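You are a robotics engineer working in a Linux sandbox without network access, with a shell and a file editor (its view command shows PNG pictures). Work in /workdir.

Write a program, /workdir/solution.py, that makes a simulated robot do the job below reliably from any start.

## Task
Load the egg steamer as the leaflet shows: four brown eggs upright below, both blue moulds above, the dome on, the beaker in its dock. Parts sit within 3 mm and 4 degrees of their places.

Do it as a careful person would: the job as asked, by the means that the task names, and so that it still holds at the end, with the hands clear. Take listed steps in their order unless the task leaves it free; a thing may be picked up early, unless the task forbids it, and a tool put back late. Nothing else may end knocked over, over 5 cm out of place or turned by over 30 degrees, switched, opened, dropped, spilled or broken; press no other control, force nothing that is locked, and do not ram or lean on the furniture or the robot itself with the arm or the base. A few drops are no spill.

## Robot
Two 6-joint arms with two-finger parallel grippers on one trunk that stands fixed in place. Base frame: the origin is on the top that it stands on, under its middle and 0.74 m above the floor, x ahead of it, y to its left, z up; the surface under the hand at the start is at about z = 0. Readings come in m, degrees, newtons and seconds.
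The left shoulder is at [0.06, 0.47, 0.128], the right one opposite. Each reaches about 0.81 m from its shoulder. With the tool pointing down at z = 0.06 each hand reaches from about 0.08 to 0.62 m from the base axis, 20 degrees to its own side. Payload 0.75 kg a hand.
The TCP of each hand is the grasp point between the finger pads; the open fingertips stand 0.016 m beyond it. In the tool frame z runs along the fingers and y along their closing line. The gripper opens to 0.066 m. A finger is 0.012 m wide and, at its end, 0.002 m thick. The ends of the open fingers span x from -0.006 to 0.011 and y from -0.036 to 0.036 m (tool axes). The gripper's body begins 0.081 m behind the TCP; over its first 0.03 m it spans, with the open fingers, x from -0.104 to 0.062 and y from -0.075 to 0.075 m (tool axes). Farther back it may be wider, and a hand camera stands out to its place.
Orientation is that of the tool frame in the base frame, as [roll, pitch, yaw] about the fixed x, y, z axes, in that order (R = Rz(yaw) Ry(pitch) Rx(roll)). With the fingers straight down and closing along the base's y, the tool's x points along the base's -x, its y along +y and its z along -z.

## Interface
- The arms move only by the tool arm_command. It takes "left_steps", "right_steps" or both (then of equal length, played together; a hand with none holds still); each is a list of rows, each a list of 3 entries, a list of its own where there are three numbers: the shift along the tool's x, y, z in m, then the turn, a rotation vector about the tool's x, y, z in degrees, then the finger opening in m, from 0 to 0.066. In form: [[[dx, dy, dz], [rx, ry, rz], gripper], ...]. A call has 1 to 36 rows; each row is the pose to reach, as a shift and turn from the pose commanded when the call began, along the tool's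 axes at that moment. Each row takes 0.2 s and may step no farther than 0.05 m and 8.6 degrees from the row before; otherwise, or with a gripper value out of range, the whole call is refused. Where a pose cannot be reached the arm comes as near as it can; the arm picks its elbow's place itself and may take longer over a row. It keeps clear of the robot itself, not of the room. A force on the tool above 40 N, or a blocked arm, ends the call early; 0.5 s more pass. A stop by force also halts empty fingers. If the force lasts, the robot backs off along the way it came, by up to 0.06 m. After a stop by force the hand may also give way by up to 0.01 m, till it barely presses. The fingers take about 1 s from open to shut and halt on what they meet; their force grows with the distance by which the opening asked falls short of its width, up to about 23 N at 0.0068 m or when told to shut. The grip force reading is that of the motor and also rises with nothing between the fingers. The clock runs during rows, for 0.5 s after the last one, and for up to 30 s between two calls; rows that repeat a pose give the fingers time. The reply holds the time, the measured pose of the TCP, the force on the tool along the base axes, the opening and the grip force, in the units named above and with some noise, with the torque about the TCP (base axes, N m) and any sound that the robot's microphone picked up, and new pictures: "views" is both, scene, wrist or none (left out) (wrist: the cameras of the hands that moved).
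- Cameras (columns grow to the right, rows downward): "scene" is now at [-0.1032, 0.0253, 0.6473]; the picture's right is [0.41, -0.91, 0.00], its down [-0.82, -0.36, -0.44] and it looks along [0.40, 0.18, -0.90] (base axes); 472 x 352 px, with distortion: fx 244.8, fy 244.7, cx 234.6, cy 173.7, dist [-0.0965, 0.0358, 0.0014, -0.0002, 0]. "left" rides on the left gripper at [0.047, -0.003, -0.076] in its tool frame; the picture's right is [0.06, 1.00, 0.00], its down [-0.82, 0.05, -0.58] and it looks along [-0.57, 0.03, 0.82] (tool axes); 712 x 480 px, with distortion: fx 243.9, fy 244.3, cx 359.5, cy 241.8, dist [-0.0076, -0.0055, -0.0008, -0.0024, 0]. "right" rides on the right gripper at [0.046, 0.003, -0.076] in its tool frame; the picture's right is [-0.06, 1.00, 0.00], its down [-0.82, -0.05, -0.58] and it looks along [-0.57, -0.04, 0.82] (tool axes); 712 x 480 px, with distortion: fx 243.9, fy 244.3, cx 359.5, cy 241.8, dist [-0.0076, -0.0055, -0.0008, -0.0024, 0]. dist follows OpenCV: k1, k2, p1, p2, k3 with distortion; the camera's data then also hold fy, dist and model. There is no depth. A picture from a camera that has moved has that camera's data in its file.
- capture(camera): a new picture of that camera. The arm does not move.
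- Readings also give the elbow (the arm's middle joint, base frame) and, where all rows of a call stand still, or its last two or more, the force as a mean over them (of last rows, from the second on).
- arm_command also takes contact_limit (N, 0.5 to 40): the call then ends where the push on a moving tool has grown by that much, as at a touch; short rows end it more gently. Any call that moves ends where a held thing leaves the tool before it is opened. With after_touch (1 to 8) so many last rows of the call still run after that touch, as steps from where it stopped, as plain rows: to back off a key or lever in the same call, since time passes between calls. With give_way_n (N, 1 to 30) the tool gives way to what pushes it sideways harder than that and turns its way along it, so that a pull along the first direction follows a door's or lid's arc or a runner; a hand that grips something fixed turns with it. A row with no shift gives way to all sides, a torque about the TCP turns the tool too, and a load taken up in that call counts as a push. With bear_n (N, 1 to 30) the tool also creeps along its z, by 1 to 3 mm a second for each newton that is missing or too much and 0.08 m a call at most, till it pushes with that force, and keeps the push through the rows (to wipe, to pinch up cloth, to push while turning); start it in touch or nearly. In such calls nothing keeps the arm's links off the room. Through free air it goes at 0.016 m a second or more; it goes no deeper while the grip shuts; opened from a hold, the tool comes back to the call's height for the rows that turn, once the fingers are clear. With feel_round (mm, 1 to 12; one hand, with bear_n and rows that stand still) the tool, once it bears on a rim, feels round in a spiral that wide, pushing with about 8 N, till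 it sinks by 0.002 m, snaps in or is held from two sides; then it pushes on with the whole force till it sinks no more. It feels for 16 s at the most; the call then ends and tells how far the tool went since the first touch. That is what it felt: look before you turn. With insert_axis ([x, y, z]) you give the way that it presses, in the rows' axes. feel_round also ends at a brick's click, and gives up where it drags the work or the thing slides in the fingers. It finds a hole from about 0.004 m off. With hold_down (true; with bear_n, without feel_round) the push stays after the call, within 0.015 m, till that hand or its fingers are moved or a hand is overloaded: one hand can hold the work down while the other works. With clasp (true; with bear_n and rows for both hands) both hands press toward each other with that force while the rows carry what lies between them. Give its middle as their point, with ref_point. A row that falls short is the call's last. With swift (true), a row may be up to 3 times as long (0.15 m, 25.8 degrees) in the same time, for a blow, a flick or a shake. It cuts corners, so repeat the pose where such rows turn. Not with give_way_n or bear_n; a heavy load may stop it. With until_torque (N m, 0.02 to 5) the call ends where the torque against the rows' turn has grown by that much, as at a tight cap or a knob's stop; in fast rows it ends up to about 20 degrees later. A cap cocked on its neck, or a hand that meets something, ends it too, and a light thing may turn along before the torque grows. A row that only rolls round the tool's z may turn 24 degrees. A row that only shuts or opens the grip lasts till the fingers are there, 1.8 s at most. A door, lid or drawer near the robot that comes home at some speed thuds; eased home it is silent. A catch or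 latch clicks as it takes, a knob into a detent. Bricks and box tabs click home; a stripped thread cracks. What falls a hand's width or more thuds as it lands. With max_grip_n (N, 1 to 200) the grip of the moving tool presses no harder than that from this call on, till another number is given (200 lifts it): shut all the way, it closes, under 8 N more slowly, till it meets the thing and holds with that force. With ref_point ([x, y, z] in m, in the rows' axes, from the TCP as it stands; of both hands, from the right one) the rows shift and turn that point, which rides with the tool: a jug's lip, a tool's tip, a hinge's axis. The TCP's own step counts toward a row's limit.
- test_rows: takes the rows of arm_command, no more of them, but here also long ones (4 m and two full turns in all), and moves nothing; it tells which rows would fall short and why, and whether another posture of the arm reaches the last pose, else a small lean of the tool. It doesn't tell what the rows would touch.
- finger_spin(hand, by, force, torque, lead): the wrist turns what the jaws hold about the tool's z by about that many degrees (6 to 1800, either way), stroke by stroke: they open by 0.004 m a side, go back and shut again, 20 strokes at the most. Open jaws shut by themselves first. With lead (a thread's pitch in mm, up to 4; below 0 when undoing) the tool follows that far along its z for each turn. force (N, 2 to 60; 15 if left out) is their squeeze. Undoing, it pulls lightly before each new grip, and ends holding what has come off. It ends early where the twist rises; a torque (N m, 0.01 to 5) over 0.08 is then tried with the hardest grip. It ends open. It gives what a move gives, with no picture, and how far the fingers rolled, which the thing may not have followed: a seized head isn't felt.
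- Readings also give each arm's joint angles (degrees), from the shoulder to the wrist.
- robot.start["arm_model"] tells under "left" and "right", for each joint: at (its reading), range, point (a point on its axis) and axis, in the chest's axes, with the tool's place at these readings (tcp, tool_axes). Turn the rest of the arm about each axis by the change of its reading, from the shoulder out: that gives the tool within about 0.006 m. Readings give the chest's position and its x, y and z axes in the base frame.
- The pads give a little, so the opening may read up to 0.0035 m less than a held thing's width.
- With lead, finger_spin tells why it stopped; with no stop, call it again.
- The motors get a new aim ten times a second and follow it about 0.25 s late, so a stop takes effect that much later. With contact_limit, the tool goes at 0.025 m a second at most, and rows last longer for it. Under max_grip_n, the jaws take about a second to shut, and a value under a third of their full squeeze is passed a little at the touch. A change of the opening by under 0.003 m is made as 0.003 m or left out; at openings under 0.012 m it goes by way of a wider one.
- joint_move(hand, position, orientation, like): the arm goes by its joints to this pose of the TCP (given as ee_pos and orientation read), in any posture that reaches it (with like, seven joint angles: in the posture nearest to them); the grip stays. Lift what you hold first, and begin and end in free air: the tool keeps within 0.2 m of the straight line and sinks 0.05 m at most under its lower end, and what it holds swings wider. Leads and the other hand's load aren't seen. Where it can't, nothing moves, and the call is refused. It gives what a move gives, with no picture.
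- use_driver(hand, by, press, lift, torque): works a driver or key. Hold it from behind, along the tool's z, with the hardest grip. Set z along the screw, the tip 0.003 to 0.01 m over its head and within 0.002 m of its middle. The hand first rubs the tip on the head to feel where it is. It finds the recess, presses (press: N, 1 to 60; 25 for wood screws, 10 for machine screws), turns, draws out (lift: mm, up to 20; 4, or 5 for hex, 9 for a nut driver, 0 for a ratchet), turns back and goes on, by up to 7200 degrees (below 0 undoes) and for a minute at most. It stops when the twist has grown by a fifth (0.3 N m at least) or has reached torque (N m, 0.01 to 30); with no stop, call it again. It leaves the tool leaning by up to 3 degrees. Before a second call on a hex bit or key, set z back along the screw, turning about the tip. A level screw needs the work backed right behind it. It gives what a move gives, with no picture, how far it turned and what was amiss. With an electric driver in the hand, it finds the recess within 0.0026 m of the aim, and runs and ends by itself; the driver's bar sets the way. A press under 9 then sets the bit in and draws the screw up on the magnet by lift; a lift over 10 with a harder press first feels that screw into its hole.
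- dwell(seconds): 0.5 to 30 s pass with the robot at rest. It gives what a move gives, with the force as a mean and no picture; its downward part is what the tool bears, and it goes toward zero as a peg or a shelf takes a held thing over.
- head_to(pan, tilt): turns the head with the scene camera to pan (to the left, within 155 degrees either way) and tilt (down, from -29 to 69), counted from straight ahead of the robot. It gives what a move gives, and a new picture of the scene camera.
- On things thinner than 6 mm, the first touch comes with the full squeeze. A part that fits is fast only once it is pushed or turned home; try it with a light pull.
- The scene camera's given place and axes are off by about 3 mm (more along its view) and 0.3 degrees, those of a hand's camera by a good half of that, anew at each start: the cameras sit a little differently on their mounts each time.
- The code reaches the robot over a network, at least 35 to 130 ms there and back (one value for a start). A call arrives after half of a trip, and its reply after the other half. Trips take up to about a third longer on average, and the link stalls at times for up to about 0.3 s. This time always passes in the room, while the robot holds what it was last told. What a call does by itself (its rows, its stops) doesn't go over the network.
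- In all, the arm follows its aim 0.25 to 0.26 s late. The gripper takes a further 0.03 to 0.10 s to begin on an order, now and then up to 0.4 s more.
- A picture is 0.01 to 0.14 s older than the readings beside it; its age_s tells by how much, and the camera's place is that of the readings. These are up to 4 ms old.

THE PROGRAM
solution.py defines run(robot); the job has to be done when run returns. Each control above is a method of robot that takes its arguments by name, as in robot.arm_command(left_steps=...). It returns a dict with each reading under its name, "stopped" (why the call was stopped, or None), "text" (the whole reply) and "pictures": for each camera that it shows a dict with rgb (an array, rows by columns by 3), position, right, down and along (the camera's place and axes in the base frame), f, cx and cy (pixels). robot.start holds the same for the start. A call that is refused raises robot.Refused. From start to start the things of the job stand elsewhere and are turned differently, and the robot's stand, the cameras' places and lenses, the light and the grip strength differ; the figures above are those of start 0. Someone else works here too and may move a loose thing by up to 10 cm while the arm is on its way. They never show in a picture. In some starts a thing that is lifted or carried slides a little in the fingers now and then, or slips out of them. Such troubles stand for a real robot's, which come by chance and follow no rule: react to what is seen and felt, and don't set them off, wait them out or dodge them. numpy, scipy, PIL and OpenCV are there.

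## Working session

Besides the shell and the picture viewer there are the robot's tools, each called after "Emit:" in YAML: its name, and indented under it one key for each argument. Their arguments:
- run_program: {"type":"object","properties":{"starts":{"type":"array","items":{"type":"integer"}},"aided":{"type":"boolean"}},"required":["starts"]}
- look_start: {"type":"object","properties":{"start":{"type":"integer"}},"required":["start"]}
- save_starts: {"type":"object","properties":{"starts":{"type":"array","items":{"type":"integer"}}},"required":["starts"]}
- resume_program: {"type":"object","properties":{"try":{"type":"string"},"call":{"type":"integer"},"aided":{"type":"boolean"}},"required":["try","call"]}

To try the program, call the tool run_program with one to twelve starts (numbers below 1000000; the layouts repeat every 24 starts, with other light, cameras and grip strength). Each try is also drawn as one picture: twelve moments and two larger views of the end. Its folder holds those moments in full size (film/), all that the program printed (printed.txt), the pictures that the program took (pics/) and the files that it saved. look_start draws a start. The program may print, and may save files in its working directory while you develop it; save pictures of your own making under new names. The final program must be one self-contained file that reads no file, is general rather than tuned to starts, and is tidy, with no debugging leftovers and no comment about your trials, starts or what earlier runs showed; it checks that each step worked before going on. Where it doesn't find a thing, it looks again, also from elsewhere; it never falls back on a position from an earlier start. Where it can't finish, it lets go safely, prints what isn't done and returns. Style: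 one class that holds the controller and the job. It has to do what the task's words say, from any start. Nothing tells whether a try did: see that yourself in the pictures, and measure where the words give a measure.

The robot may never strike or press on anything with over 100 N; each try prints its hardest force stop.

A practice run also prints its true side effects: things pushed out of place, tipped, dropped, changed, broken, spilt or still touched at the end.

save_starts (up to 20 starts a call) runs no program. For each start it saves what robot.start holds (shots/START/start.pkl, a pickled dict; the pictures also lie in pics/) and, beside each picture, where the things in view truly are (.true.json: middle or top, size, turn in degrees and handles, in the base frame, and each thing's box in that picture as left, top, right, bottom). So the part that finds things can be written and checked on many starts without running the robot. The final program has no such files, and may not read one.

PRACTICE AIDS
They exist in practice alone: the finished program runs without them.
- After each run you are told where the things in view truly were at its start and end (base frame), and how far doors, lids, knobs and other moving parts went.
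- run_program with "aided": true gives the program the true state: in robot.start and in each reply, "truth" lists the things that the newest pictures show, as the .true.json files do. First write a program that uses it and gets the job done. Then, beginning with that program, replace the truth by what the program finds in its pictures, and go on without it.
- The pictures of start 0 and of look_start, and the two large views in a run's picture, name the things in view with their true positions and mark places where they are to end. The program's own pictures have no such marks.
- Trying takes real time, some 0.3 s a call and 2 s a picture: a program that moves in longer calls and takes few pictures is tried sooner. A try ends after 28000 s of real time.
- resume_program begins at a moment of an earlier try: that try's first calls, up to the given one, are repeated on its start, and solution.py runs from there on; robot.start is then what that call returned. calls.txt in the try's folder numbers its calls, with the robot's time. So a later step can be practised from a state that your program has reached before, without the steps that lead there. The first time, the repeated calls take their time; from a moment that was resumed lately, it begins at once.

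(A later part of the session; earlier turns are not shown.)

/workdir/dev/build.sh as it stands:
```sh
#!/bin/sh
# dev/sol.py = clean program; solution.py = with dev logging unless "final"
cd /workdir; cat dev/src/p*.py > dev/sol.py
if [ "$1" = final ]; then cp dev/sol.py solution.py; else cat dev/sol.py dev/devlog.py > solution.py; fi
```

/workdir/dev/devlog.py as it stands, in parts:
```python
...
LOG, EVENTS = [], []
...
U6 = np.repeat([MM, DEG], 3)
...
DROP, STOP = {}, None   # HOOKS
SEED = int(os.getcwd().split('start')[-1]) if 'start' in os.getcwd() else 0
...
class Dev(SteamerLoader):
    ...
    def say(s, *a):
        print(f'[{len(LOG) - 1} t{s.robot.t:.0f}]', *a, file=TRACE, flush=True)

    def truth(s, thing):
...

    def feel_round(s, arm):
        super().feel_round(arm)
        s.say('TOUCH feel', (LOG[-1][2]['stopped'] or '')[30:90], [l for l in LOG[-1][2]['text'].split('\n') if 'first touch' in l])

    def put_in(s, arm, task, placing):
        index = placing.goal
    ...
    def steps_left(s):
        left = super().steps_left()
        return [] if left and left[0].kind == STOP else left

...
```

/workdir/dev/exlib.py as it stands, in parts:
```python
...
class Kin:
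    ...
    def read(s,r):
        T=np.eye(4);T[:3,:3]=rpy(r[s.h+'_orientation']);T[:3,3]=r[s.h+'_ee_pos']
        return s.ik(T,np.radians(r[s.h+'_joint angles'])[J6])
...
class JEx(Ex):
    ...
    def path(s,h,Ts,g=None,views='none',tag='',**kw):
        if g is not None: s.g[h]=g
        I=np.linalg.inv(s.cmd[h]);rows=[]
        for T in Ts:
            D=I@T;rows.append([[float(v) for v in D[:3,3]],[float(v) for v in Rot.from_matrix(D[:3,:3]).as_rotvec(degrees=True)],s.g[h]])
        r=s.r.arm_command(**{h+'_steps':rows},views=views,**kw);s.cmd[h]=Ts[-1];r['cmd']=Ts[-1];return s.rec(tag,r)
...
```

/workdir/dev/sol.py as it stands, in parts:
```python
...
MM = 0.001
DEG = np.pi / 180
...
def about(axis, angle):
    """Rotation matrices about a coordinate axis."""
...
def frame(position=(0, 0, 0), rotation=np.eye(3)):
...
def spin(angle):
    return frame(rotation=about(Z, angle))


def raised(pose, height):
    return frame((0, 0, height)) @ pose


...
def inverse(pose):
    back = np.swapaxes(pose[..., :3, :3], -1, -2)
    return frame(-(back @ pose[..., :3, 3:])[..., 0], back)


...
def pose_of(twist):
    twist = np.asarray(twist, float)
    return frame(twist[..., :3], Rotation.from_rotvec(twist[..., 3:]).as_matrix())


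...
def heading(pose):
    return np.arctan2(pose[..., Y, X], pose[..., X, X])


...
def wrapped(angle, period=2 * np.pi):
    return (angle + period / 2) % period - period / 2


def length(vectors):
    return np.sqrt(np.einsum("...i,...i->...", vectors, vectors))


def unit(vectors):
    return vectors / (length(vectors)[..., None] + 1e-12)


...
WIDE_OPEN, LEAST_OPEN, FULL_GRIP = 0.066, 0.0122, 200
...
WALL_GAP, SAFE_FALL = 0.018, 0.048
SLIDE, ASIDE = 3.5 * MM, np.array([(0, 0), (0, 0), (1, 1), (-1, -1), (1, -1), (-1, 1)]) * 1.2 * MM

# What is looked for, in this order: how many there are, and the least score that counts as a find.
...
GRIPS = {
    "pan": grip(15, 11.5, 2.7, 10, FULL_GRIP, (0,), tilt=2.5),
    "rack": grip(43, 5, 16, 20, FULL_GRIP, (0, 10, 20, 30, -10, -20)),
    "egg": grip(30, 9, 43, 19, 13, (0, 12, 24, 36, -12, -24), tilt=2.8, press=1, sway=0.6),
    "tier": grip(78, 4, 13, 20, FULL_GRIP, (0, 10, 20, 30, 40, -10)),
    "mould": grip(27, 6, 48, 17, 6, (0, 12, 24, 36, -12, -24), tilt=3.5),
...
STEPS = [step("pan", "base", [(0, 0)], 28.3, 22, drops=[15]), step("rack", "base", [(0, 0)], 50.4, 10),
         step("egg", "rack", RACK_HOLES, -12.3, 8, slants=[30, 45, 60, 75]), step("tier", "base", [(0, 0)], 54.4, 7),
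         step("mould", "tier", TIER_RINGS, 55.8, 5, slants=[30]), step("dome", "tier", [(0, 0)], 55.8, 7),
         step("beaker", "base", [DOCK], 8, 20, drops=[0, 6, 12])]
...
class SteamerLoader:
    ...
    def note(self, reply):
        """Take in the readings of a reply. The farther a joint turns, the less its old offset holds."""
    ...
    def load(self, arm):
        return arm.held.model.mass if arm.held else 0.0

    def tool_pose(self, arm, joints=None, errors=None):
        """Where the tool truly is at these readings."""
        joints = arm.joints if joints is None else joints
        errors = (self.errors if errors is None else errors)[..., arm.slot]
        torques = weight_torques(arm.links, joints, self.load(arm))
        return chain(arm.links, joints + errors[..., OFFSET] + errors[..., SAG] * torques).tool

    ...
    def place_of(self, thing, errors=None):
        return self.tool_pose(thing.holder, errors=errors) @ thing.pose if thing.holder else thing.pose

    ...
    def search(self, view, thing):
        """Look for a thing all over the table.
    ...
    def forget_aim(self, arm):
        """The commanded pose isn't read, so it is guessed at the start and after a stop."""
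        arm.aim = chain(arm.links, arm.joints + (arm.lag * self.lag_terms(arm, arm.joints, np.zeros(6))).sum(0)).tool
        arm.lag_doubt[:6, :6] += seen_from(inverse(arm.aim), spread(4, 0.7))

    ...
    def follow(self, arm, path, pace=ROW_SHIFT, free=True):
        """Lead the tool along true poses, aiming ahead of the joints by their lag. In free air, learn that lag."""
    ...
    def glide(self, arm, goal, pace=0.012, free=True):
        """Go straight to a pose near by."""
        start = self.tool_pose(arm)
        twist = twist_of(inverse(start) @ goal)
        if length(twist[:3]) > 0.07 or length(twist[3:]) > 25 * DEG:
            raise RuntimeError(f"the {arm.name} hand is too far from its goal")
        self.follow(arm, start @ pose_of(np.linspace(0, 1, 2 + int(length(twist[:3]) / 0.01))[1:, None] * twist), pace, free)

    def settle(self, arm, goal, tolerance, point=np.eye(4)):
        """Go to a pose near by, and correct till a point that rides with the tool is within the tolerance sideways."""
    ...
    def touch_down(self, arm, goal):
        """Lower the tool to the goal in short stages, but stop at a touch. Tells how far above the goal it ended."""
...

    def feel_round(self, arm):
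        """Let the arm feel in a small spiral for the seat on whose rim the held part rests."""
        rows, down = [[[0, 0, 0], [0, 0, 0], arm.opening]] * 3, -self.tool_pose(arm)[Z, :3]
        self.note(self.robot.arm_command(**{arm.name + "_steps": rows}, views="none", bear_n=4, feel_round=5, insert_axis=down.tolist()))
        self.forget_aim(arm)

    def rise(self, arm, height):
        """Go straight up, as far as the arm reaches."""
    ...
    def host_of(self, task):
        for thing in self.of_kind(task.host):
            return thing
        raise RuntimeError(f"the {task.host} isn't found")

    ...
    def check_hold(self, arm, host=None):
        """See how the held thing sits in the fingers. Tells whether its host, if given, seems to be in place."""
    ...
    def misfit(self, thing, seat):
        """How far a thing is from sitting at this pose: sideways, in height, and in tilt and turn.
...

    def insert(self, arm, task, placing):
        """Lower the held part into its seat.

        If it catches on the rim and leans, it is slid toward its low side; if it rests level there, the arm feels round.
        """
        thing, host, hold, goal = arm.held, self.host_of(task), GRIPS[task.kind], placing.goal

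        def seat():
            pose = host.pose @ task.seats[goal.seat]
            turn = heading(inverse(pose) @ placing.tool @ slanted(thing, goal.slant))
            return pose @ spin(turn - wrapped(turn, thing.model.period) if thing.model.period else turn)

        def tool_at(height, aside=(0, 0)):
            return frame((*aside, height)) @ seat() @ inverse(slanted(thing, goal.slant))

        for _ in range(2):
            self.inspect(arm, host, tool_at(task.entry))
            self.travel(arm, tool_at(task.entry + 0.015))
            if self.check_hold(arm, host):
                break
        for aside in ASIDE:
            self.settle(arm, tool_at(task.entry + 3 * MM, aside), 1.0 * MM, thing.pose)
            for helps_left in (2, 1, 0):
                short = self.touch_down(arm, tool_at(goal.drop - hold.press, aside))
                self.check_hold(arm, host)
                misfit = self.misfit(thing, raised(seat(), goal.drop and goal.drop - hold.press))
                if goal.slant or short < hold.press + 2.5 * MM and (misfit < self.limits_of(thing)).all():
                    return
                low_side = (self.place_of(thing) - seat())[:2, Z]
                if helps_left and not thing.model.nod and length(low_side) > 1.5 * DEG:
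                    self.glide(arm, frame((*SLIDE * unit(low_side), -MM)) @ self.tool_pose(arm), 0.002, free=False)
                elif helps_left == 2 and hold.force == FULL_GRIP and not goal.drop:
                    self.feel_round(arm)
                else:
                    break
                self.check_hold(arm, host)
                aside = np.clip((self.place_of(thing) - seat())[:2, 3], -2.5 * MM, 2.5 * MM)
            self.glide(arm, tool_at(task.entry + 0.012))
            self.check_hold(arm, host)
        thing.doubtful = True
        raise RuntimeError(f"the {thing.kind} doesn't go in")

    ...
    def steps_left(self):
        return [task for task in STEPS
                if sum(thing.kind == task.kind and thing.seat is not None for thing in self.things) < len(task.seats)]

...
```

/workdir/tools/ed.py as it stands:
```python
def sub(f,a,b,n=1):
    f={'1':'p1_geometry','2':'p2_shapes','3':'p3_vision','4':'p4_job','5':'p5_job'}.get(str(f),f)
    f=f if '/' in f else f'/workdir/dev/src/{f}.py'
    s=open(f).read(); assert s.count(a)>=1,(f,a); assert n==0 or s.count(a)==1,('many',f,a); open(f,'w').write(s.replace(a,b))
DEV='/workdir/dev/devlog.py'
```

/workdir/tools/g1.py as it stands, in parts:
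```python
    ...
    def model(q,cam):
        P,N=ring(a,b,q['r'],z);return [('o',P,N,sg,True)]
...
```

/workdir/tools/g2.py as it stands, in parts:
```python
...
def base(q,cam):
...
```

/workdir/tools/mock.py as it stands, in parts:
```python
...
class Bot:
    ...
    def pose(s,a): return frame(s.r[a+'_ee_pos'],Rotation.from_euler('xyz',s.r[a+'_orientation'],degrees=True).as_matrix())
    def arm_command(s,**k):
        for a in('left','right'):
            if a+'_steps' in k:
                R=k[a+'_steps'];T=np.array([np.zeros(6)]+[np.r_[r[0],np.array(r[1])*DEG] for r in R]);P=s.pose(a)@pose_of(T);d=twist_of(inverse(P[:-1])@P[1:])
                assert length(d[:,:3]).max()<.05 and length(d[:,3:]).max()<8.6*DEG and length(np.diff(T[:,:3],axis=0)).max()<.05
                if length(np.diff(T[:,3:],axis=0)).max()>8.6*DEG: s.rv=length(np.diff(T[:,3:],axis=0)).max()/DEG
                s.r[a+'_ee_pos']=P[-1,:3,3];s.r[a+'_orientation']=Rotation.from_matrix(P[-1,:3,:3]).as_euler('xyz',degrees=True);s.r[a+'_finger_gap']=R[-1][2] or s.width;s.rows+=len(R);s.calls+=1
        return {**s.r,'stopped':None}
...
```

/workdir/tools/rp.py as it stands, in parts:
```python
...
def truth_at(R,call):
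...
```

```bash
cd /workdir; cat tools/rp.py; cat > /tmp/s28.py <<'E'
import sys; sys.path.insert(0,'/workdir/tools')
from rp import *
import glob,os,re
kind=sys.argv[1];task=[t for t in STEPS if t.kind==kind][0]
for run in [os.path.basename(d) for p in sys.argv[2:] for d in sorted(glob.glob(f'/workdir/runs/{p}*'))]:
    try: L=open(f'/workdir/runs/{run}/trace.txt').read().split('\n')
    except: continue
    i=[i for i,l in enumerate(L) if re.search(r'PUT \w+ '+kind,l)]
    if not i: continue
    R=load(run);l=next(l for l in L[i[0]:] if 'TOUCH' in l);c=int(l[1:].split()[0]);short=float(l.split()[-1])
    c0=max(e['call'] for e in R.EV if e['ev']=='fit' and e['call']<c and e['kind']==kind)
    e=[e for e in R.EV if e['ev']=='fit' and e['call']==c0 and e['kind']==kind][-1]
    out=[]
    for cc in range(c0,c+1):
        T=truth_at(R,cc);t=T[kind][0];h=T[task.host][0];hc=np.array(h['centre'])-(about(Z,h['yaw']*DEG)@(.023,0,0))*(task.host=='base')
        mv=[m for m in R.EV if m['ev']=='move' and m['call']==cc]
        d=(np.array(t['centre'])-hc)*1e3
        out.append(f"({d[0]:.1f},{d[1]:.1f},z{t['centre'][2]*1e3:.0f})"+(f"m({(mv[0]['got']-mv[0]['goal'])[0,3]*1e3:.1f},{(mv[0]['got']-mv[0]['goal'])[1,3]*1e3:.1f})" if mv else ''))
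    print(run[1:3],run[9:].ljust(2),f'{short:4.1f}',' '.join(out))
E
python /tmp/s28.py tier 024 025 026 030
```

```text
"""replay helper: job, view at a call of an aided run, things at true poses"""
from ev import *
class Bot:
    Refused=Exception
    def __init__(s,R):
        s.start=dict(R.LOG[0][2]); s.start['pictures']={c:{**p,'rgb':cv2.imread(f'{R.d}/pics/000_{c}.png')[:,:,::-1].copy()} for c,p in s.start['pictures'].items()}
    def capture(s,camera): return s.reply
def truth_at(R,call):
    T={}
    for n,kw,r in R.LOG[:call+1]:
        ts=[t for t in r.get('truth') or [] if t['name'] in KIND]
        for t in ts:
            k=KIND[t['name']];L=T.setdefault(k,[]);c=np.array(t['centre'])
            d=[length(np.array(o['centre'])-c) if not any(o is u for u in ts) else 9 for o in L]
            if len(L)<SOUGHT[k][0] and (not d or min(d)>.02): L.append(t)
            elif min(d)<9: L[int(np.argmin(d))]=t
    return T
def state(R,call,calibrated=True):
    bot=Bot(R);j=SteamerLoader(bot)
    for n,kw,r in R.LOG[1:call+1]: j.note(r)
    ev=[e for e in R.EV if e['ev']=='fit' and e['call']<=call]
    if calibrated and ev: j.errors=ev[-1]['errors'].copy(); j.doubt[:42,:42]*=0.02
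    n,kw,r=R.LOG[call];cam,p=next(iter(r['pictures'].items()))
    bot.reply={'pictures':{cam:{**p,'rgb':cv2.imread(R.pic[call])[:,:,::-1].copy()}}}
    v=j.look({'left':j.arms[0],'right':j.arms[1],'scene':None}[cam])
    for k,L in truth_at(R,call).items():
        for th,t in zip([x for x in j.things if x.kind==k],L):
            j.assume(th,true_things([t])[0][1],spread(1,1));th.true=t;th.fresh=False
    return j,v
25 10  2.6 (-0.4,-0.9,z121) (-0.4,-0.9,z108)m(-0.6,-0.4) (-0.4,-0.9,z102)m(-0.1,-0.2) (0.6,-0.9,z99)m(0.7,-0.7)
25 18  2.3 (0.0,-0.9,z121) (0.0,-0.9,z108)m(-0.2,-0.3) (0.0,-0.9,z101)m(-0.2,-0.5) (0.0,-0.9,z99)m(0.5,-0.8)
25 7   6.7 (-1.2,-3.0,z121) (0.8,-1.0,z109)m(1.5,0.1) (-0.2,-1.0,z109)m(0.8,0.7) (-0.2,-2.0,z109)m(0.1,-0.4) (-0.2,-2.0,z105)m(0.2,-0.4) (-0.2,-1.0,z104)m(0.6,0.9)
26 10  1.8 (-0.4,-0.9,z117) (0.6,0.1,z107)m(1.1,0.5) (0.6,0.1,z108)m(0.8,1.0) (0.6,0.1,z109)m(0.1,1.2) (0.6,-1.9,z104)m(0.1,-0.5) (-0.4,-0.9,z100)m(0.1,-0.3) (0.6,-1.9,z99)m(0.6,-0.3)
26 17  8.6 (-0.6,-0.9,z122) (1.4,-0.9,z109)m(0.9,-0.5) (1.4,-0.9,z105)m(1.1,0.0) (1.4,-0.9,z105)m(1.0,0.1)
26 19  8.5 (0.4,0.1,z121) (-0.6,-0.9,z109)m(-0.8,-0.3) (0.4,-1.9,z105)m(0.1,-1.0) (1.4,-1.9,z106)m(1.2,-1.4)
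26 20  8.5 (1.8,0.2,z120) (1.8,0.2,z108)m(0.0,-0.1) (1.8,0.2,z105)m(-0.4,-0.3)
26 21  5.3 (-2.4,2.4,z123) (-2.4,2.4,z112)m(-0.7,0.5) (-1.4,2.4,z111)m(0.1,0.3) (-1.4,2.4,z106)m(0.7,-0.1) (-0.4,1.4,z105)m(2.2,-1.4)
26 22  1.8 (-1.2,0.2,z120) (-0.2,1.2,z109)m(-0.6,-0.4) (-0.2,1.2,z103)m(-0.6,-0.3) (0.8,0.2,z99)m(0.4,-0.7)
26 23  7.4 (0.1,-2.1,z121) (0.1,-1.1,z109)m(-0.1,0.1) (0.1,-1.1,z105)m(0.6,0.4) (0.1,-1.1,z104)m(0.2,1.5)
26 5   8.0 (-0.2,-1.0,z121) (-0.2,-1.0,z109)m(-0.0,0.1) (0.8,-1.0,z105)m(0.5,-0.0) (2.8,-3.0,z106)m(3.7,-1.8)
26 7   2.2 (-2.0,0.1,z119) (-1.0,-0.9,z109)m(-0.9,-0.1) (-1.0,-0.9,z108)m(-0.3,-0.5) (-0.0,0.1,z102)m(0.4,-0.3) (1.0,-0.9,z99)m(1.6,-1.0)
26 8   2.4 (-1.2,0.0,z117) (-0.2,-1.0,z108)m(0.0,0.1) (-0.2,-1.0,z102)m(-0.1,0.1) (0.8,-2.0,z99)m(0.9,-0.7)
30 24  7.0 (-1.8,-1.0,z119) (1.2,-1.0,z108)m(0.7,-0.0) (0.2,-1.0,z104)m(-0.3,-0.4) (0.2,-1.0,z103)m(-1.3,-0.1)
30 25  8.4 (1.6,-0.7,z121) (1.6,0.3,z106)m(0.3,0.0) (1.6,0.3,z104)m(-0.9,-0.1)
30 29  5.5 (-2.2,-1.0,z120) (-1.2,-2.0,z107)m(-0.1,-1.0) (-0.2,0.0,z108)m(0.5,0.1) (-0.2,-1.0,z104)m(0.5,-0.3) (-0.2,0.0,z102)m(-0.5,1.0)
30 30  5.0 (1.0,-1.0,z124) (1.0,-1.0,z111)m(0.6,1.3) (2.0,-2.0,z112)m(1.2,0.6) (0.0,-3.0,z111)m(-1.6,-0.8) (1.0,-3.0,z105)m(0.1,-0.6) (2.0,-4.0,z104)m(0.5,-0.8)
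30 32  1.9 (0.8,1.0,z121) (0.8,0.0,z109)m(0.0,1.0) (-0.2,-1.0,z108)m(-0.1,0.4) (0.8,-1.0,z102)m(0.4,0.3) (0.8,-1.0,z99)m(0.6,-0.2)
30 33  7.5 (-0.6,0.1,z122) (0.4,-0.9,z109)m(-0.3,1.3) (0.4,-1.9,z109)m(-0.0,-0.2) (0.4,-2.9,z105)m(0.5,-0.8) (0.4,-2.9,z104)m(0.3,-0.3)
30 34  2.1 (-1.4,0.1,z117) (-0.4,0.1,z108)m(-0.8,0.6) (-0.4,0.1,z108)m(-0.0,0.8) (0.6,-0.9,z109)m(0.2,0.7) (-0.4,-0.9,z103)m(-0.2,0.4) (-0.4,-0.9,z99)m(-0.2,0.3) (0.6,-0.9,z99)m(0.8,-0.1)
30 35  1.6 (0.6,1.1,z122) (-0.4,0.1,z109)m(0.1,1.1) (-0.4,-0.9,z109)m(0.3,0.4) (-1.4,-0.9,z103)m(-0.7,0.3) (-0.4,-1.9,z99)m(-0.0,-0.1)
30 37  6.9 (1.0,-1.0,z121) (1.0,0.0,z110)m(0.0,0.3) (2.0,-1.0,z105)m(0.7,-0.1) (2.0,-1.0,z105)m(0.8,-0.6)
30 38  5.4 (-0.2,1.0,z120) (0.8,0.0,z110)m(0.7,-0.3) (0.8,-1.0,z105)m(0.5,-0.5) (-0.2,-1.0,z103)m(-1.0,-0.9)
```

```bash
cd /workdir; cp -r dev/src dev/src_030; cat tools/ed.py; cat dev/hook.sh; cat dev/src/p1_geometry.py
```

```text
def sub(f,a,b,n=1):
    f={'1':'p1_geometry','2':'p2_shapes','3':'p3_vision','4':'p4_job','5':'p5_job'}.get(str(f),f)
    f=f if '/' in f else f'/workdir/dev/src/{f}.py'
    s=open(f).read(); assert s.count(a)>=1,(f,a); assert n==0 or s.count(a)==1,('many',f,a); open(f,'w').write(s.replace(a,b))
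DEV='/workdir/dev/devlog.py'
#!/bin/sh
# hook.sh "{'egg':2}" "'tier'"
cd /workdir; dev/build.sh; sed -i "s/^DROP, STOP = .*# HOOKS/DROP, STOP = $1, ${2:-None}/" solution.py; grep -n "^DROP, STOP" solution.py
"""Load the egg steamer in the leaflet's order: pan, rack, eggs, tier, moulds, dome, beaker.

Things are found by their colours and measured by fitting their outlines to the pictures. One Kalman
filter takes all these fits and keeps the places of the things together with the errors of the arms'
readings and of the cameras' mounts. Grasps and paths are chosen for reach and clearance. Every
part is looked at before it is taken, while it is held and after it is put in.

Lengths are in metres and angles in radians, except in the tables of shapes (millimetres).
A pose is a 4 x 4 matrix; a twist is a shift followed by a rotation vector.
"""
import itertools
from types import SimpleNamespace as Record

import cv2
import numpy as np
from scipy.spatial.transform import Rotation

MM = 0.001
DEG = np.pi / 180
X, Y, Z = range(3)


# ---------------------------------------------------------------------------- geometry

def about(axis, angle):
    """Rotation matrices about a coordinate axis."""
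    angle = np.asarray(angle, float)
    i, j = (axis + 1) % 3, (axis + 2) % 3
    rotation = np.zeros(angle.shape + (3, 3))
    rotation[..., axis, axis] = 1
    rotation[..., i, i] = rotation[..., j, j] = np.cos(angle)
    rotation[..., j, i] = np.sin(angle)
    rotation[..., i, j] = -np.sin(angle)
    return rotation


def frame(position=(0, 0, 0), rotation=np.eye(3)):
    position = np.asarray(position, float)
    pose = np.zeros(np.broadcast_shapes(position.shape[:-1], rotation.shape[:-2]) + (4, 4))
    pose[..., :3, :3] = rotation
    pose[..., :3, 3] = position
    pose[..., 3, 3] = 1
    return pose


def spin(angle):
    return frame(rotation=about(Z, angle))


def raised(pose, height):
    return frame((0, 0, height)) @ pose


def upward(pose, height):
    """Poses on the way straight up."""
    return frame(np.linspace(0, 1, 2 + int(height / 0.012))[:, None] * (0, 0, height)) @ pose


def arc(start, goal, turn, bulges):
    """Poses from one to another that turn by so much about the upright and bulge sideways, early and late."""
    rest = twist_of(inverse(spin(turn) @ start) @ goal) * [0, 0, 0, 1, 1, 1]
    line = (goal - start)[:3, 3]
    count = max((length(line) + np.abs(bulges).sum()) / 0.015, abs(turn) / (6 * DEG), length(rest) / (6 * DEG))
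    shares = np.linspace(0, 1, 2 + int(count))[:, None]
    aside = 4 * shares * (1 - shares) * ((1 - shares) * bulges[0] + shares * bulges[1])
    poses = spin(turn * shares[:, 0]) @ start @ pose_of(shares * rest)
    poses[:, :3, 3] = start[:3, 3] + shares * line + aside * unit(np.cross((0, 0, 1), line))
    return poses


def inverse(pose):
    back = np.swapaxes(pose[..., :3, :3], -1, -2)
    return frame(-(back @ pose[..., :3, 3:])[..., 0], back)


def moved(pose, points):
    """Points (n x 3) taken through one pose or through each of many."""
    return points @ np.swapaxes(pose[..., :3, :3], -1, -2) + pose[..., None, :3, 3]


def pose_of(twist):
    twist = np.asarray(twist, float)
    return frame(twist[..., :3], Rotation.from_rotvec(twist[..., 3:]).as_matrix())


def twist_of(pose):
    return np.concatenate([pose[..., :3, 3], Rotation.from_matrix(pose[..., :3, :3]).as_rotvec()], -1)


def heading(pose):
    return np.arctan2(pose[..., Y, X], pose[..., X, X])


def lean(pose):
    return np.arccos(np.clip(pose[..., Z, Z], -1, 1))


def wrapped(angle, period=2 * np.pi):
    return (angle + period / 2) % period - period / 2


def length(vectors):
    return np.sqrt(np.einsum("...i,...i->...", vectors, vectors))


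def unit(vectors):
    return vectors / (length(vectors)[..., None] + 1e-12)


def grid(*axes):
    return np.stack(np.meshgrid(*axes, indexing="ij"), -1).reshape(-1, len(axes)).astype(float)


def adjoint(pose):
    """Takes twists from a pose's own frame to the frame that the pose is given in."""
    rotation = pose[:3, :3]
    return np.block([[rotation, np.cross(pose[:3, 3], rotation.T).T], [np.zeros((3, 3)), rotation]])


def seen_from(pose, covariance):
    """The covariance of a twist, taken into the frame of this pose."""
    change = adjoint(inverse(pose))
    return change @ covariance @ change.T


def spread(shift, turn, rise=None, tilt=None):
    """Covariance of a twist from standard deviations in millimetres and degrees."""
    rise = shift if rise is None else rise
    tilt = turn if tilt is None else tilt
    return np.diag(np.r_[shift * MM, shift * MM, rise * MM, tilt * DEG, tilt * DEG, turn * DEG] ** 2)


# ---------------------------------------------------------------------------- arm kinematics

JOINTS = [0, 1, 3, 4, 5, 6]
LINK_MASSES = (0.8, 1.1, 1.1)
REACH = 0.588


def links_of(model, chest):
    """Link sizes and joint ranges from the robot's own description of an arm."""
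    points = np.array(model["point"])[JOINTS] + chest
    waist = np.arctan2(-model["axis"][1][X], model["axis"][1][Y])
    upper = (about(Z, waist) @ about(Y, model["at"][1] * DEG)).T @ (points[2] - points[1])
    return Record(shoulder=points[1], upper=upper * [1, 0, 1], fore=length(points[4] - points[2]),
                  hand=length(np.array(model["tcp"]) + chest - points[4]),
                  limits=np.array(model["range"])[JOINTS] * DEG)


def chain(links, joints):
    """The tool's pose, the upper arm's crook, the elbow, the wrist and the joints' axes at these joint angles."""
    rotations = [np.eye(3)]
    axes = (Z, Y, Y, Z, Y, Z)
    for index, axis in enumerate(axes):
        rotations.append(rotations[-1] @ about(axis, joints[..., index]))
    elbow = links.shoulder + rotations[2] @ links.upper
    wrist = elbow + links.fore * rotations[3][..., Z]
    return Record(tool=frame(wrist + links.hand * rotations[6][..., Z], rotations[6]), elbow=elbow, wrist=wrist,
                  crook=links.shoulder + links.upper[Z] * rotations[2][..., Z],
                  axes=[rotation[..., axis] for rotation, axis in zip(rotations[1:], axes)])


def joints_for(links, tool):
    """Joint angles, elbow up, that give these tool poses."""
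    wrist = tool[..., :3, 3] - links.hand * tool[..., :3, Z] - links.shoulder
    upper, span = length(links.upper), length(wrist)
    bend = np.arccos(np.clip((span ** 2 - upper ** 2 - links.fore ** 2) / (2 * upper * links.fore), -1, 1))
    slope = (np.arctan2(length(wrist[..., :2]), wrist[..., Z])
             - np.arctan2(links.fore * np.sin(bend), upper + links.fore * np.cos(bend)))
    crook = np.arctan2(links.upper[X], links.upper[Z])
    waist = np.arctan2(wrist[..., Y], wrist[..., X])
    rest = np.swapaxes(about(Z, waist) @ about(Y, slope + bend), -1, -2) @ tool[..., :3, :3]
    return np.stack([waist, slope - crook, bend + crook, np.arctan2(rest[..., Y, Z], rest[..., X, Z]), lean(rest),
                     np.arctan2(rest[..., Z, Y], -rest[..., Z, X])], -1)


def within_reach(links, path, left_limit):
    """The path, drawn in where the wrist wouldn't reach, and pushed out where the crook would lean beyond the limit."""
    wrist = path[:, :3, 3] - links.hand * path[:, :3, Z] - links.shoulder
    level, outward = length(wrist[:, :2]), unit(wrist * [1, 1, 0])
    leaning = (left_limit - links.shoulder[Y]) / links.upper[Z] / np.maximum(-outward[:, Y], 0.01)
    elbow = about(Y, -np.arcsin(np.minimum(leaning, 0.9))) @ links.upper
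    nearest = elbow[:, X] + np.sqrt(np.maximum(links.fore ** 2 - (wrist - elbow)[:, Z] ** 2, 0))
    farthest = np.sqrt(np.maximum(REACH ** 2 - wrist[:, Z] ** 2, 0))
    return frame(outward * (np.clip(level, nearest, farthest) - level)[:, None]) @ path


def pointing(yaw, pitch=0.0):
    """A hand pointing down; yaw turns its front from the base's x, pitch swings its fingers to the front."""
    return frame(rotation=about(Z, yaw) @ about(Y, np.pi - np.asarray(pitch)))


def weight_torques(links, joints, load=0.0):
    """Torque (N m) that the arm's weight and a load (kg) at the TCP put on each joint."""
    arm = chain(links, joints)
    tcp = arm.tool[..., :3, 3]
    weights = [(1, LINK_MASSES[0], links.shoulder + 0.66 * (arm.elbow - links.shoulder)),
               (2, LINK_MASSES[1], (arm.elbow + arm.wrist) / 2),
               (5, LINK_MASSES[2], arm.wrist + 0.4 * (tcp - arm.wrist)), (5, load, tcp)]
    pivots = [links.shoulder, links.shoulder, arm.elbow, arm.wrist, arm.wrist, arm.wrist]
    torques = []
    for index, (axis, pivot) in enumerate(zip(arm.axes, pivots)):
        moment = sum(9.81 * mass * (centre - pivot) for last, mass, centre in weights if last >= index)
        torques.append(axis[..., Y] * moment[..., X] - axis[..., X] * moment[..., Y])
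    return np.stack(torques, -1)
```

```bash
cd /workdir; sed -n 1,95p dev/src/p2_shapes.py
```

```text
# ---------------------------------------------------------------------------- shapes

# How the colour changes when an edge is crossed from the inside to the outside.
DARK, LIGHT, WARM, BLUE, ANY = (1, 1, 1), (-1, -1, -1), (-1, 0, 1), (1, 0, -1), (0, 0, 0)
# Which part of a rim makes an edge: the range of the cosine between its outward way and the camera.
ALL_ROUND, FAR_SIDE, NEAR_SIDE = (-1, 1), (-1, -0.03), (0.12, 1)
SOLID = 1000

# Colours against the table's, as logarithms of red/green, blue/green and green: mean and deviation.
COLOURS = {
    "table": ((0.0, 0.0, -0.1), (0.03, 0.035, 0.2)),
    "cream": ((0.13, -0.2, -0.1), (0.04, 0.07, 0.3)),
    "paper": ((0.115, -0.1, 0.0), (0.03, 0.03, 0.25)),
    "steel": ((0.13, -0.08, -0.7), (0.035, 0.035, 0.6)),
    "grey": ((0.02, -0.025, -0.82), (0.03, 0.03, 0.24)),
    "teal": ((-0.045, -0.015, -0.62), (0.03, 0.03, 0.18)),
    "black": ((0.06, -0.03, -1.6), (0.1, 0.1, 0.35)),
    "shell": ((0.45, -0.52, -0.3), (0.09, 0.09, 0.35)),
    "brown": ((0.47, -0.54, -0.38), (0.08, 0.08, 0.3)),
    "wood": ((0.31, -0.44, -0.19), (0.05, 0.06, 0.25)),
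    "yolk or blue": (((0.15, -0.57, 0.15), (-0.5, 0.39, -0.85)), ((0.09, 0.18, 0.16), (0.1, 0.06, 0.4))),
    "amber": ((0.45, -1.05, -0.6), (0.18, 0.42, 0.5)),
}
# What a colour has to be told from, if not just the table.
RIVALS = {"table": [], "brown": ["table", "wood"]}


def outline(half_x, half_y, corner, z, at=(0, 0), step=5.0):
    """Points round a level rounded rectangle, and the outward way at each."""
    points, outward = [], []
    corners = np.array([(1, 1), (-1, 1), (-1, -1), (1, -1), (1, 1)]) * (half_x - corner, half_y - corner)
    for side, (first, second) in enumerate(zip(corners, corners[1:])):
        count = max(6, round(corner * np.pi / 2 / step))
        straight = round(length(second - first) / step)
        angles = (side + np.r_[(np.arange(count) + 0.5) / count, np.ones(straight)]) * np.pi / 2
        share = np.r_[np.zeros(count), (np.arange(straight) + 0.5) / max(straight, 1)]
        outward.append(np.c_[np.cos(angles), np.sin(angles), 0 * angles])
        points.append(np.c_[first + share[:, None] * (second - first) + at, 0 * angles + z] + corner * outward[-1])
    return np.vstack(points) * MM, np.vstack(outward)


def disc(radius):
    return radius, radius, radius


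def rim(size, z, tint, facing=ALL_ROUND, at=(0, 0)):
    """Rows of point, outward way, tint and facing range for an edge that lies level in the part."""
    points, outward = outline(*size, z, at)
    return np.c_[points, outward, np.tile(tint + facing, (len(points), 1))]


def body(levels, tint):
    """A convex body through these (size, z) levels, of which the silhouette is seen."""
    return np.vstack([outline(*size, z, step=1.5)[0] for size, z in levels]), tint


def solid(size, bottom, top, wall=SOLID, at=(0, 0)):
    """An upright rounded block, or a tube if it has a wall."""
    return np.array([*at, *size, bottom, top, wall]) * MM


def patch(colour, points, weight=1.0):
    """Points that show a colour or, with a weight below zero, don't."""
    return colour, np.array(points, float) * MM, weight


def ring(size, z, at=(0, 0)):
    return outline(*size, z, at, step=20)[0] / MM


def edges(rims=(), bodies=()):
    return Record(rims=np.vstack([np.zeros((0, 11)), *rims]), bodies=bodies)


def shape(near, far=None, solids=(), glass=(), patches=(), period=0.0, mass=0.05, nod=0.0, lying=()):
    """Near and far are the edges that show from close by, and from high above and afar.

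    Solids hide what lies behind them and glass doesn't. A period of 0 marks a round thing.
    Nod is how far (degrees) a picture may deceive about its lean toward the camera.
    For a thing that may topple, lying lists its tilts and the heights of its middle then.
    """
    blocks = np.array([*solids, *glass])
    middle = frame((0, 0, blocks[:, 6].max() / 2))
    toppled = [frame((0, 0, height * MM), about(Z, turn * DEG) @ about(Y, tilt * DEG)) @ inverse(middle)
               for tilt, height in lying for turn in range(0, 360, 45)]
    return Record(near=near, far=far or near, solids=blocks[:len(solids)], blocks=blocks, middle=middle, toppled=toppled,
                  patches=patches, period=period * DEG, mass=mass, nod=nod * DEG, height=blocks[:, 6].max(),
                  radius=(length(blocks[:, :2]) + length(blocks[:, 2:4] - blocks[:, 4:5]) + blocks[:, 4]).max(),
                  skin=np.vstack([outline(*block[2:5] / MM, z / MM, block[:2] / MM, step=15)[0]
                                  for block in blocks for z in block[5:7]]))


BASE_OUTSIDE, RECESS, WELL = (79, 73, 33), (72.85, 66.85, 27), (64.7, 58.7, 18.7)
TRAY, TIER_INSIDE = (71, 65, 25.2), (68.05, 62.05, 22.3)
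PAN, PAN_INSIDE, DOME = (62.5, 56.5, 16.7), (59.9, 53.9, 14.1), (67, 61, 21)
```

```bash
cd /workdir; cat > /tmp/e1.py <<'E'
import sys; sys.path.insert(0,'/workdir/tools')
from ed import *
sub(4,'''SLIDE, ASIDE = 3.5 * MM, np.array([(0, 0), (0, 0), (1, 1), (-1, -1), (1, -1), (-1, 1)]) * 1.2 * MM
''','''SLIDE, DIP, DIP_TILT = 3.5 * MM, 4.5 * MM, 3 * DEG
CORNERS = np.array([(0, 0, 0), (1, 1, 0), (-1, -1, 0), (0, 0, 0), (1, -1, 0), (-1, 1, 0)])
''')
sub(4,'''    def feel_round(self, arm):
        """Let the arm feel in a small spiral for the seat on whose rim the held part rests."""
        rows, down = [[[0, 0, 0], [0, 0, 0], arm.opening]] * 3, -self.tool_pose(arm)[Z, :3]
        self.note(self.robot.arm_command(**{arm.name + "_steps": rows}, views="none", bear_n=4, feel_round=5, insert_axis=down.tolist()))
        self.forget_aim(arm)

''','')
sub(5,'''    def insert(self, arm, task, placing):
        """Lower the held part into its seat.

        If it catches on the rim and leans, it is slid toward its low side; if it rests level there, the arm feels round.
        """
''','''    def lead_in(self, arm, entry, corner):
        """Dip one corner of the held part below the pose where it enters its seat, slide it to the walls, and level it."""
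        way = unit(corner)
        pivot = frame(way * arm.held.model.radius)

        def tool_at(shift, height, tilt):
            twist = np.r_[shift * way + (0, 0, height), tilt * np.cross((0, 0, 1), way)]
            return entry @ pivot @ pose_of(twist) @ inverse(pivot) @ inverse(arm.held.pose)

        self.settle(arm, tool_at(-SLIDE, 3 * MM, DIP_TILT), 1.0 * MM, arm.held.pose)
        stages = (-SLIDE, -DIP, DIP_TILT), (SLIDE, -DIP, DIP_TILT), (SLIDE / 2, -DIP, 0)
        self.follow(arm, [tool_at(*stage) for stage in stages], 0.002, free=False)

    def insert(self, arm, task, placing):
        """Lower the held part into its seat.

        If it catches on the rim and leans, it is slid toward its low side. If it rests level there, it is lifted
        and tried again, a little to one side or, if it has corners, one corner first.
        """
''')
sub(5,'''        for aside in ASIDE:
            self.settle(arm, tool_at(task.entry + 3 * MM, aside), 1.0 * MM, thing.pose)
            for helps_left in (2, 1, 0):
''','''        for corner in CORNERS:
            corner_first = corner.any() and thing.model.period and not goal.drop
            aside = corner[:2] * (0 if corner_first else 1.2 * MM)
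            if corner_first:
                self.lead_in(arm, raised(seat(), task.entry), corner)
            else:
                self.settle(arm, tool_at(task.entry + 3 * MM, aside), 1.0 * MM, thing.pose)
            for slides_left in (2, 1, 0):
''')
sub(5,'''                if helps_left and not thing.model.nod and length(low_side) > 1.5 * DEG:
                    self.glide(arm, frame((*SLIDE * unit(low_side), -MM)) @ self.tool_pose(arm), 0.002, free=False)
                elif helps_left == 2 and hold.force == FULL_GRIP and not goal.drop:
                    self.feel_round(arm)
                else:
                    break
''','''                if not slides_left or thing.model.nod or length(low_side) < 1.5 * DEG:
                    break
                self.glide(arm, frame((*SLIDE * unit(low_side), -MM)) @ self.tool_pose(arm), 0.002, free=False)
''')
sub(DEV,'''    def feel_round(s, arm):
        super().feel_round(arm)
        s.say('TOUCH feel', (LOG[-1][2]['stopped'] or '')[30:90], [l for l in LOG[-1][2]['text'].split('\\n') if 'first touch' in l])
''','''    def lead_in(s, arm, entry, corner):
        super().lead_in(arm, entry, corner)
        s.say('TOUCH feel corner', corner, s.truth(arm.held))

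    def insert(s, arm, task, placing):
        super().insert(arm, task, placing)
        thing, host, hold = arm.held, s.host_of(task), GRIPS[task.kind]
        rg = np.random.default_rng(SEED)
        for k in range(DROP.get('re' + task.kind, 0)):
            seat = host.pose @ task.seats[0]
            turn = heading(inverse(seat) @ s.place_of(thing))
            turn -= wrapped(turn, np.pi)
            s.glide(arm, raised(seat @ spin(turn), task.entry + 0.012) @ inverse(thing.pose))
            s.check_hold(arm, host)
            err = np.r_[rg.uniform(-1.2, 1.2, 2), rg.uniform(-.5, .5), 0, 0, rg.uniform(-.4, .4)] * U6
            seat = host.pose @ task.seats[0] @ spin(turn) @ pose_of(err)
            corner = CORNERS[[1, 2, 4, 5][k % 4]]
            s.lead_in(arm, raised(seat, task.entry), corner)
            F = np.array(arm.force)
            short = s.touch_down(arm, raised(seat, -hold.press) @ inverse(thing.pose))
            s.check_hold(arm, host)
            s.say('RETRY', task.kind, corner[:2], err[[0, 1, 2, 5]] / U6[[0, 1, 2, 5]], 'F', F, 'short', round(short / MM, 1), s.misfit(thing, host.pose @ task.seats[0]) / [MM, MM, DEG, DEG], 'base', s.base.pose[:2, 3] * 1e3)
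        if DROP.get('re' + task.kind):
            s.glide(arm, raised(s.tool_pose(arm), 0.02))
            super().insert(arm, task, placing)
''')
sub(DEV,'''        left = super().steps_left()
''','''        left = [t for t in super().steps_left() if t.kind not in DROP.get('skip', ())]
''')
E
python /tmp/e1.py; dev/hook.sh "{'skip':('pan','egg','mould','beaker'),'retier':8,'redome':4,'rerack':4}" None
```

```text
1893:DROP, STOP = {'skip':('pan','egg','mould','beaker'),'retier':8,'redome':4,'rerack':4}, None
```

Emit:
run_program:
  starts: [12,4,24]
  aided: true

```text
start 12: the program ran to its end; ended at 341 s after 251 calls; force stops 0; side effects: none; picture: runs/031_start12/film.png
truly, at the start (base frame, m): egg steamer base middle [0.386, 0.129, 0.031], turned -85.0 degrees; water pan middle [0.27, 0.346, 0.01], turned 76.0 degrees; egg rack middle [0.42, 0.34, 0.025], turned -90.0 degrees; brown egg middle [0.165, 0.004, 0.028], turned -9.0 degrees; brown egg middle [0.062, -0.088, 0.028], turned -62.0 degrees; brown egg middle [0.165, 0.212, 0.028], turned 49.0 degrees; brown egg middle [0.305, -0.116, 0.031], turned -89.0 degrees; upper tier middle [0.432, -0.072, 0.045], turned -89.0 degrees; blue egg bite mould middle [0.167, 0.127, 0.015], turned -10.0 degrees; blue egg bite mould middle [0.068, 0.243, 0.015], turned 102.0 degrees; steamer dome middle [0.399, 0.523, 0.034], turned 4.0 degrees; water beaker middle [0.257, 0.213, 0.03], turned 24.0 degrees; wooden egg holder middle [0.27, -0.083, 0.01], turned -89.0 degrees; waffle iron top middle [0.344, -0.24, 0.012], turned -90.0 degrees; leaflet middle [0.614, 0.189, 0.133], turned -91.0 degrees; lamp cap middle [0.205, -0.38, 0.008], turned -90.0 degrees
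truly, at the end (base frame, m): egg steamer base middle [0.386, 0.129, 0.031], turned -85.0 degrees; water pan middle [0.27, 0.346, 0.01], turned 76.0 degrees; egg rack middle [0.384, 0.152, 0.075], turned -85.0 degrees; brown egg middle [0.165, 0.004, 0.028], turned -9.0 degrees; brown egg middle [0.062, -0.088, 0.028], turned -62.0 degrees; brown egg middle [0.165, 0.212, 0.028], turned 49.0 degrees; brown egg middle [0.305, -0.116, 0.031], turned -89.0 degrees; upper tier middle [0.384, 0.151, 0.099], turned -84.0 degrees; blue egg bite mould middle [0.167, 0.127, 0.015], turned -10.0 degrees; blue egg bite mould middle [0.068, 0.243, 0.015], turned 102.0 degrees; steamer dome middle [0.384, 0.151, 0.144], turned -84.0 degrees; water beaker middle [0.257, 0.213, 0.03], turned 24.0 degrees; clamp knob middle [0.21, -0.5, 0.011], turned -90.0 degrees; pin cap middle [0.205, -0.44, 0.009], turned -90.0 degrees; lamp cap middle [0.205, -0.38, 0.008], turned -90.0 degrees; lower waffle plate middle [0.305, -0.405, 0.006], turned -90.0 degrees
Trouble: the base isn't where it was
The steamer is loaded.
cpu 36.42612277 calls 252 pictures 82

start 4: the program ran to its end; ended at 347 s after 256 calls; force stops 0; side effects: none; picture: runs/031_start4/film.png
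truly, at the start (base frame, m): egg steamer base middle [0.371, 0.125, 0.031], turned -89.0 degrees; water pan middle [0.11, 0.278, 0.01], turned 151.0 degrees; egg rack middle [0.418, 0.312, 0.025], turned -179.0 degrees; brown egg middle [0.116, 0.151, 0.028], turned -32.0 degrees; brown egg middle [0.122, 0.06, 0.028], turned -37.0 degrees; brown egg middle [0.25, 0.263, 0.028], turned 13.0 degrees; brown egg middle [0.309, -0.091, 0.031], turned -86.0 degrees; upper tier middle [0.43, -0.07, 0.045], turned -90.0 degrees; blue egg bite mould middle [0.247, 0.347, 0.015], turned 84.0 degrees; blue egg bite mould middle [0.198, 0.121, 0.015], turned -69.0 degrees; steamer dome middle [0.279, 0.513, 0.034], turned -99.0 degrees; water beaker middle [0.143, -0.103, 0.03], turned 2.0 degrees; wooden egg holder middle [0.273, -0.06, 0.01], turned -86.0 degrees; waffle iron top middle [0.344, -0.24, 0.012], turned -90.0 degrees; leaflet middle [0.606, 0.183, 0.133], turned -90.0 degrees; lower waffle plate middle [0.305, -0.405, 0.006], turned -90.0 degrees
truly, at the end (base frame, m): egg steamer base middle [0.371, 0.125, 0.031], turned -89.0 degrees; water pan middle [0.11, 0.278, 0.01], turned 151.0 degrees; egg rack middle [0.371, 0.149, 0.075], turned 91.0 degrees; brown egg middle [0.116, 0.151, 0.028], turned -32.0 degrees; brown egg middle [0.122, 0.06, 0.028], turned -37.0 degrees; brown egg middle [0.25, 0.263, 0.028], turned 13.0 degrees; brown egg middle [0.309, -0.091, 0.031], turned -86.0 degrees; upper tier middle [0.371, 0.147, 0.099], turned -90.0 degrees; blue egg bite mould middle [0.247, 0.347, 0.015], turned 84.0 degrees; blue egg bite mould middle [0.198, 0.121, 0.015], turned -69.0 degrees; steamer dome middle [0.372, 0.146, 0.144], turned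 -90.0 degrees; water beaker middle [0.143, -0.103, 0.03], turned 2.0 degrees; clamp knob middle [0.21, -0.5, 0.011], turned -90.0 degrees; pin cap middle [0.205, -0.44, 0.009], turned -90.0 degrees; lower waffle plate middle [0.305, -0.405, 0.006], turned -90.0 degrees; lamp cap middle [0.205, -0.38, 0.008], turned -90.0 degrees
The steamer is loaded.
cpu 38.983515573999995 calls 257 pictures 84

start 24: the program ran to its end; ended at 424 s after 298 calls; force stops 0; side effects: none; picture: runs/031_start24/film.png
truly, at the start (base frame, m): egg steamer base middle [0.367, 0.244, 0.031], turned -92.0 degrees; water pan middle [0.265, 0.435, 0.01], turned -90.0 degrees; egg rack middle [0.506, 0.58, 0.025], turned -165.0 degrees; brown egg middle [0.096, 0.021, 0.028], turned 125.0 degrees; brown egg middle [0.107, 0.098, 0.028], turned -41.0 degrees; brown egg middle [0.153, -0.089, 0.028], turned 26.0 degrees; brown egg middle [0.299, 0.011, 0.031], turned -90.0 degrees; upper tier middle [0.419, 0.047, 0.045], turned -86.0 degrees; blue egg bite mould middle [0.24, 0.165, 0.015], turned 22.0 degrees; blue egg bite mould middle [0.167, 0.287, 0.015], turned -49.0 degrees; steamer dome middle [0.266, 0.608, 0.034], turned 87.0 degrees; water beaker middle [0.128, 0.204, 0.03], turned 128.0 degrees; waffle iron base middle [0.382, -0.49, 0.045], turned -90.0 degrees; leaflet middle [0.619, -0.46, 0.133], turned -90.0 degrees; upper waffle plate middle [0.44, -0.305, 0.023], turned -90.0 degrees; lower waffle plate middle [0.305, -0.305, 0.006], turned -90.0 degrees
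truly, at the end (base frame, m): egg steamer base middle [0.367, 0.244, 0.031], turned -92.0 degrees; water pan middle [0.265, 0.435, 0.01], turned -90.0 degrees; egg rack middle [0.368, 0.266, 0.075], turned 88.0 degrees; brown egg middle [0.096, 0.021, 0.028], turned 125.0 degrees; brown egg middle [0.107, 0.098, 0.028], turned -41.0 degrees; brown egg middle [0.153, -0.089, 0.028], turned 26.0 degrees; brown egg middle [0.299, 0.011, 0.031], turned -90.0 degrees; upper tier middle [0.367, 0.266, 0.099], turned -92.0 degrees; blue egg bite mould middle [0.24, 0.165, 0.015], turned 22.0 degrees; blue egg bite mould middle [0.167, 0.287, 0.015], turned -49.0 degrees; steamer dome middle [0.367, 0.265, 0.144], turned 88.0 degrees; water beaker middle [0.128, 0.204, 0.03], turned 128.0 degrees; clamp knob middle [0.21, -0.4, 0.011], turned -90.0 degrees; waffle iron base middle [0.382, -0.49, 0.045], turned -90.0 degrees; pin cap middle [0.205, -0.34, 0.009], turned -90.0 degrees; drip tray middle [0.267, -0.64, 0.01], turned -90.0 degrees
Trouble: the base isn't where it was
The steamer is loaded.
cpu 47.132360439 calls 299 pictures 97
```

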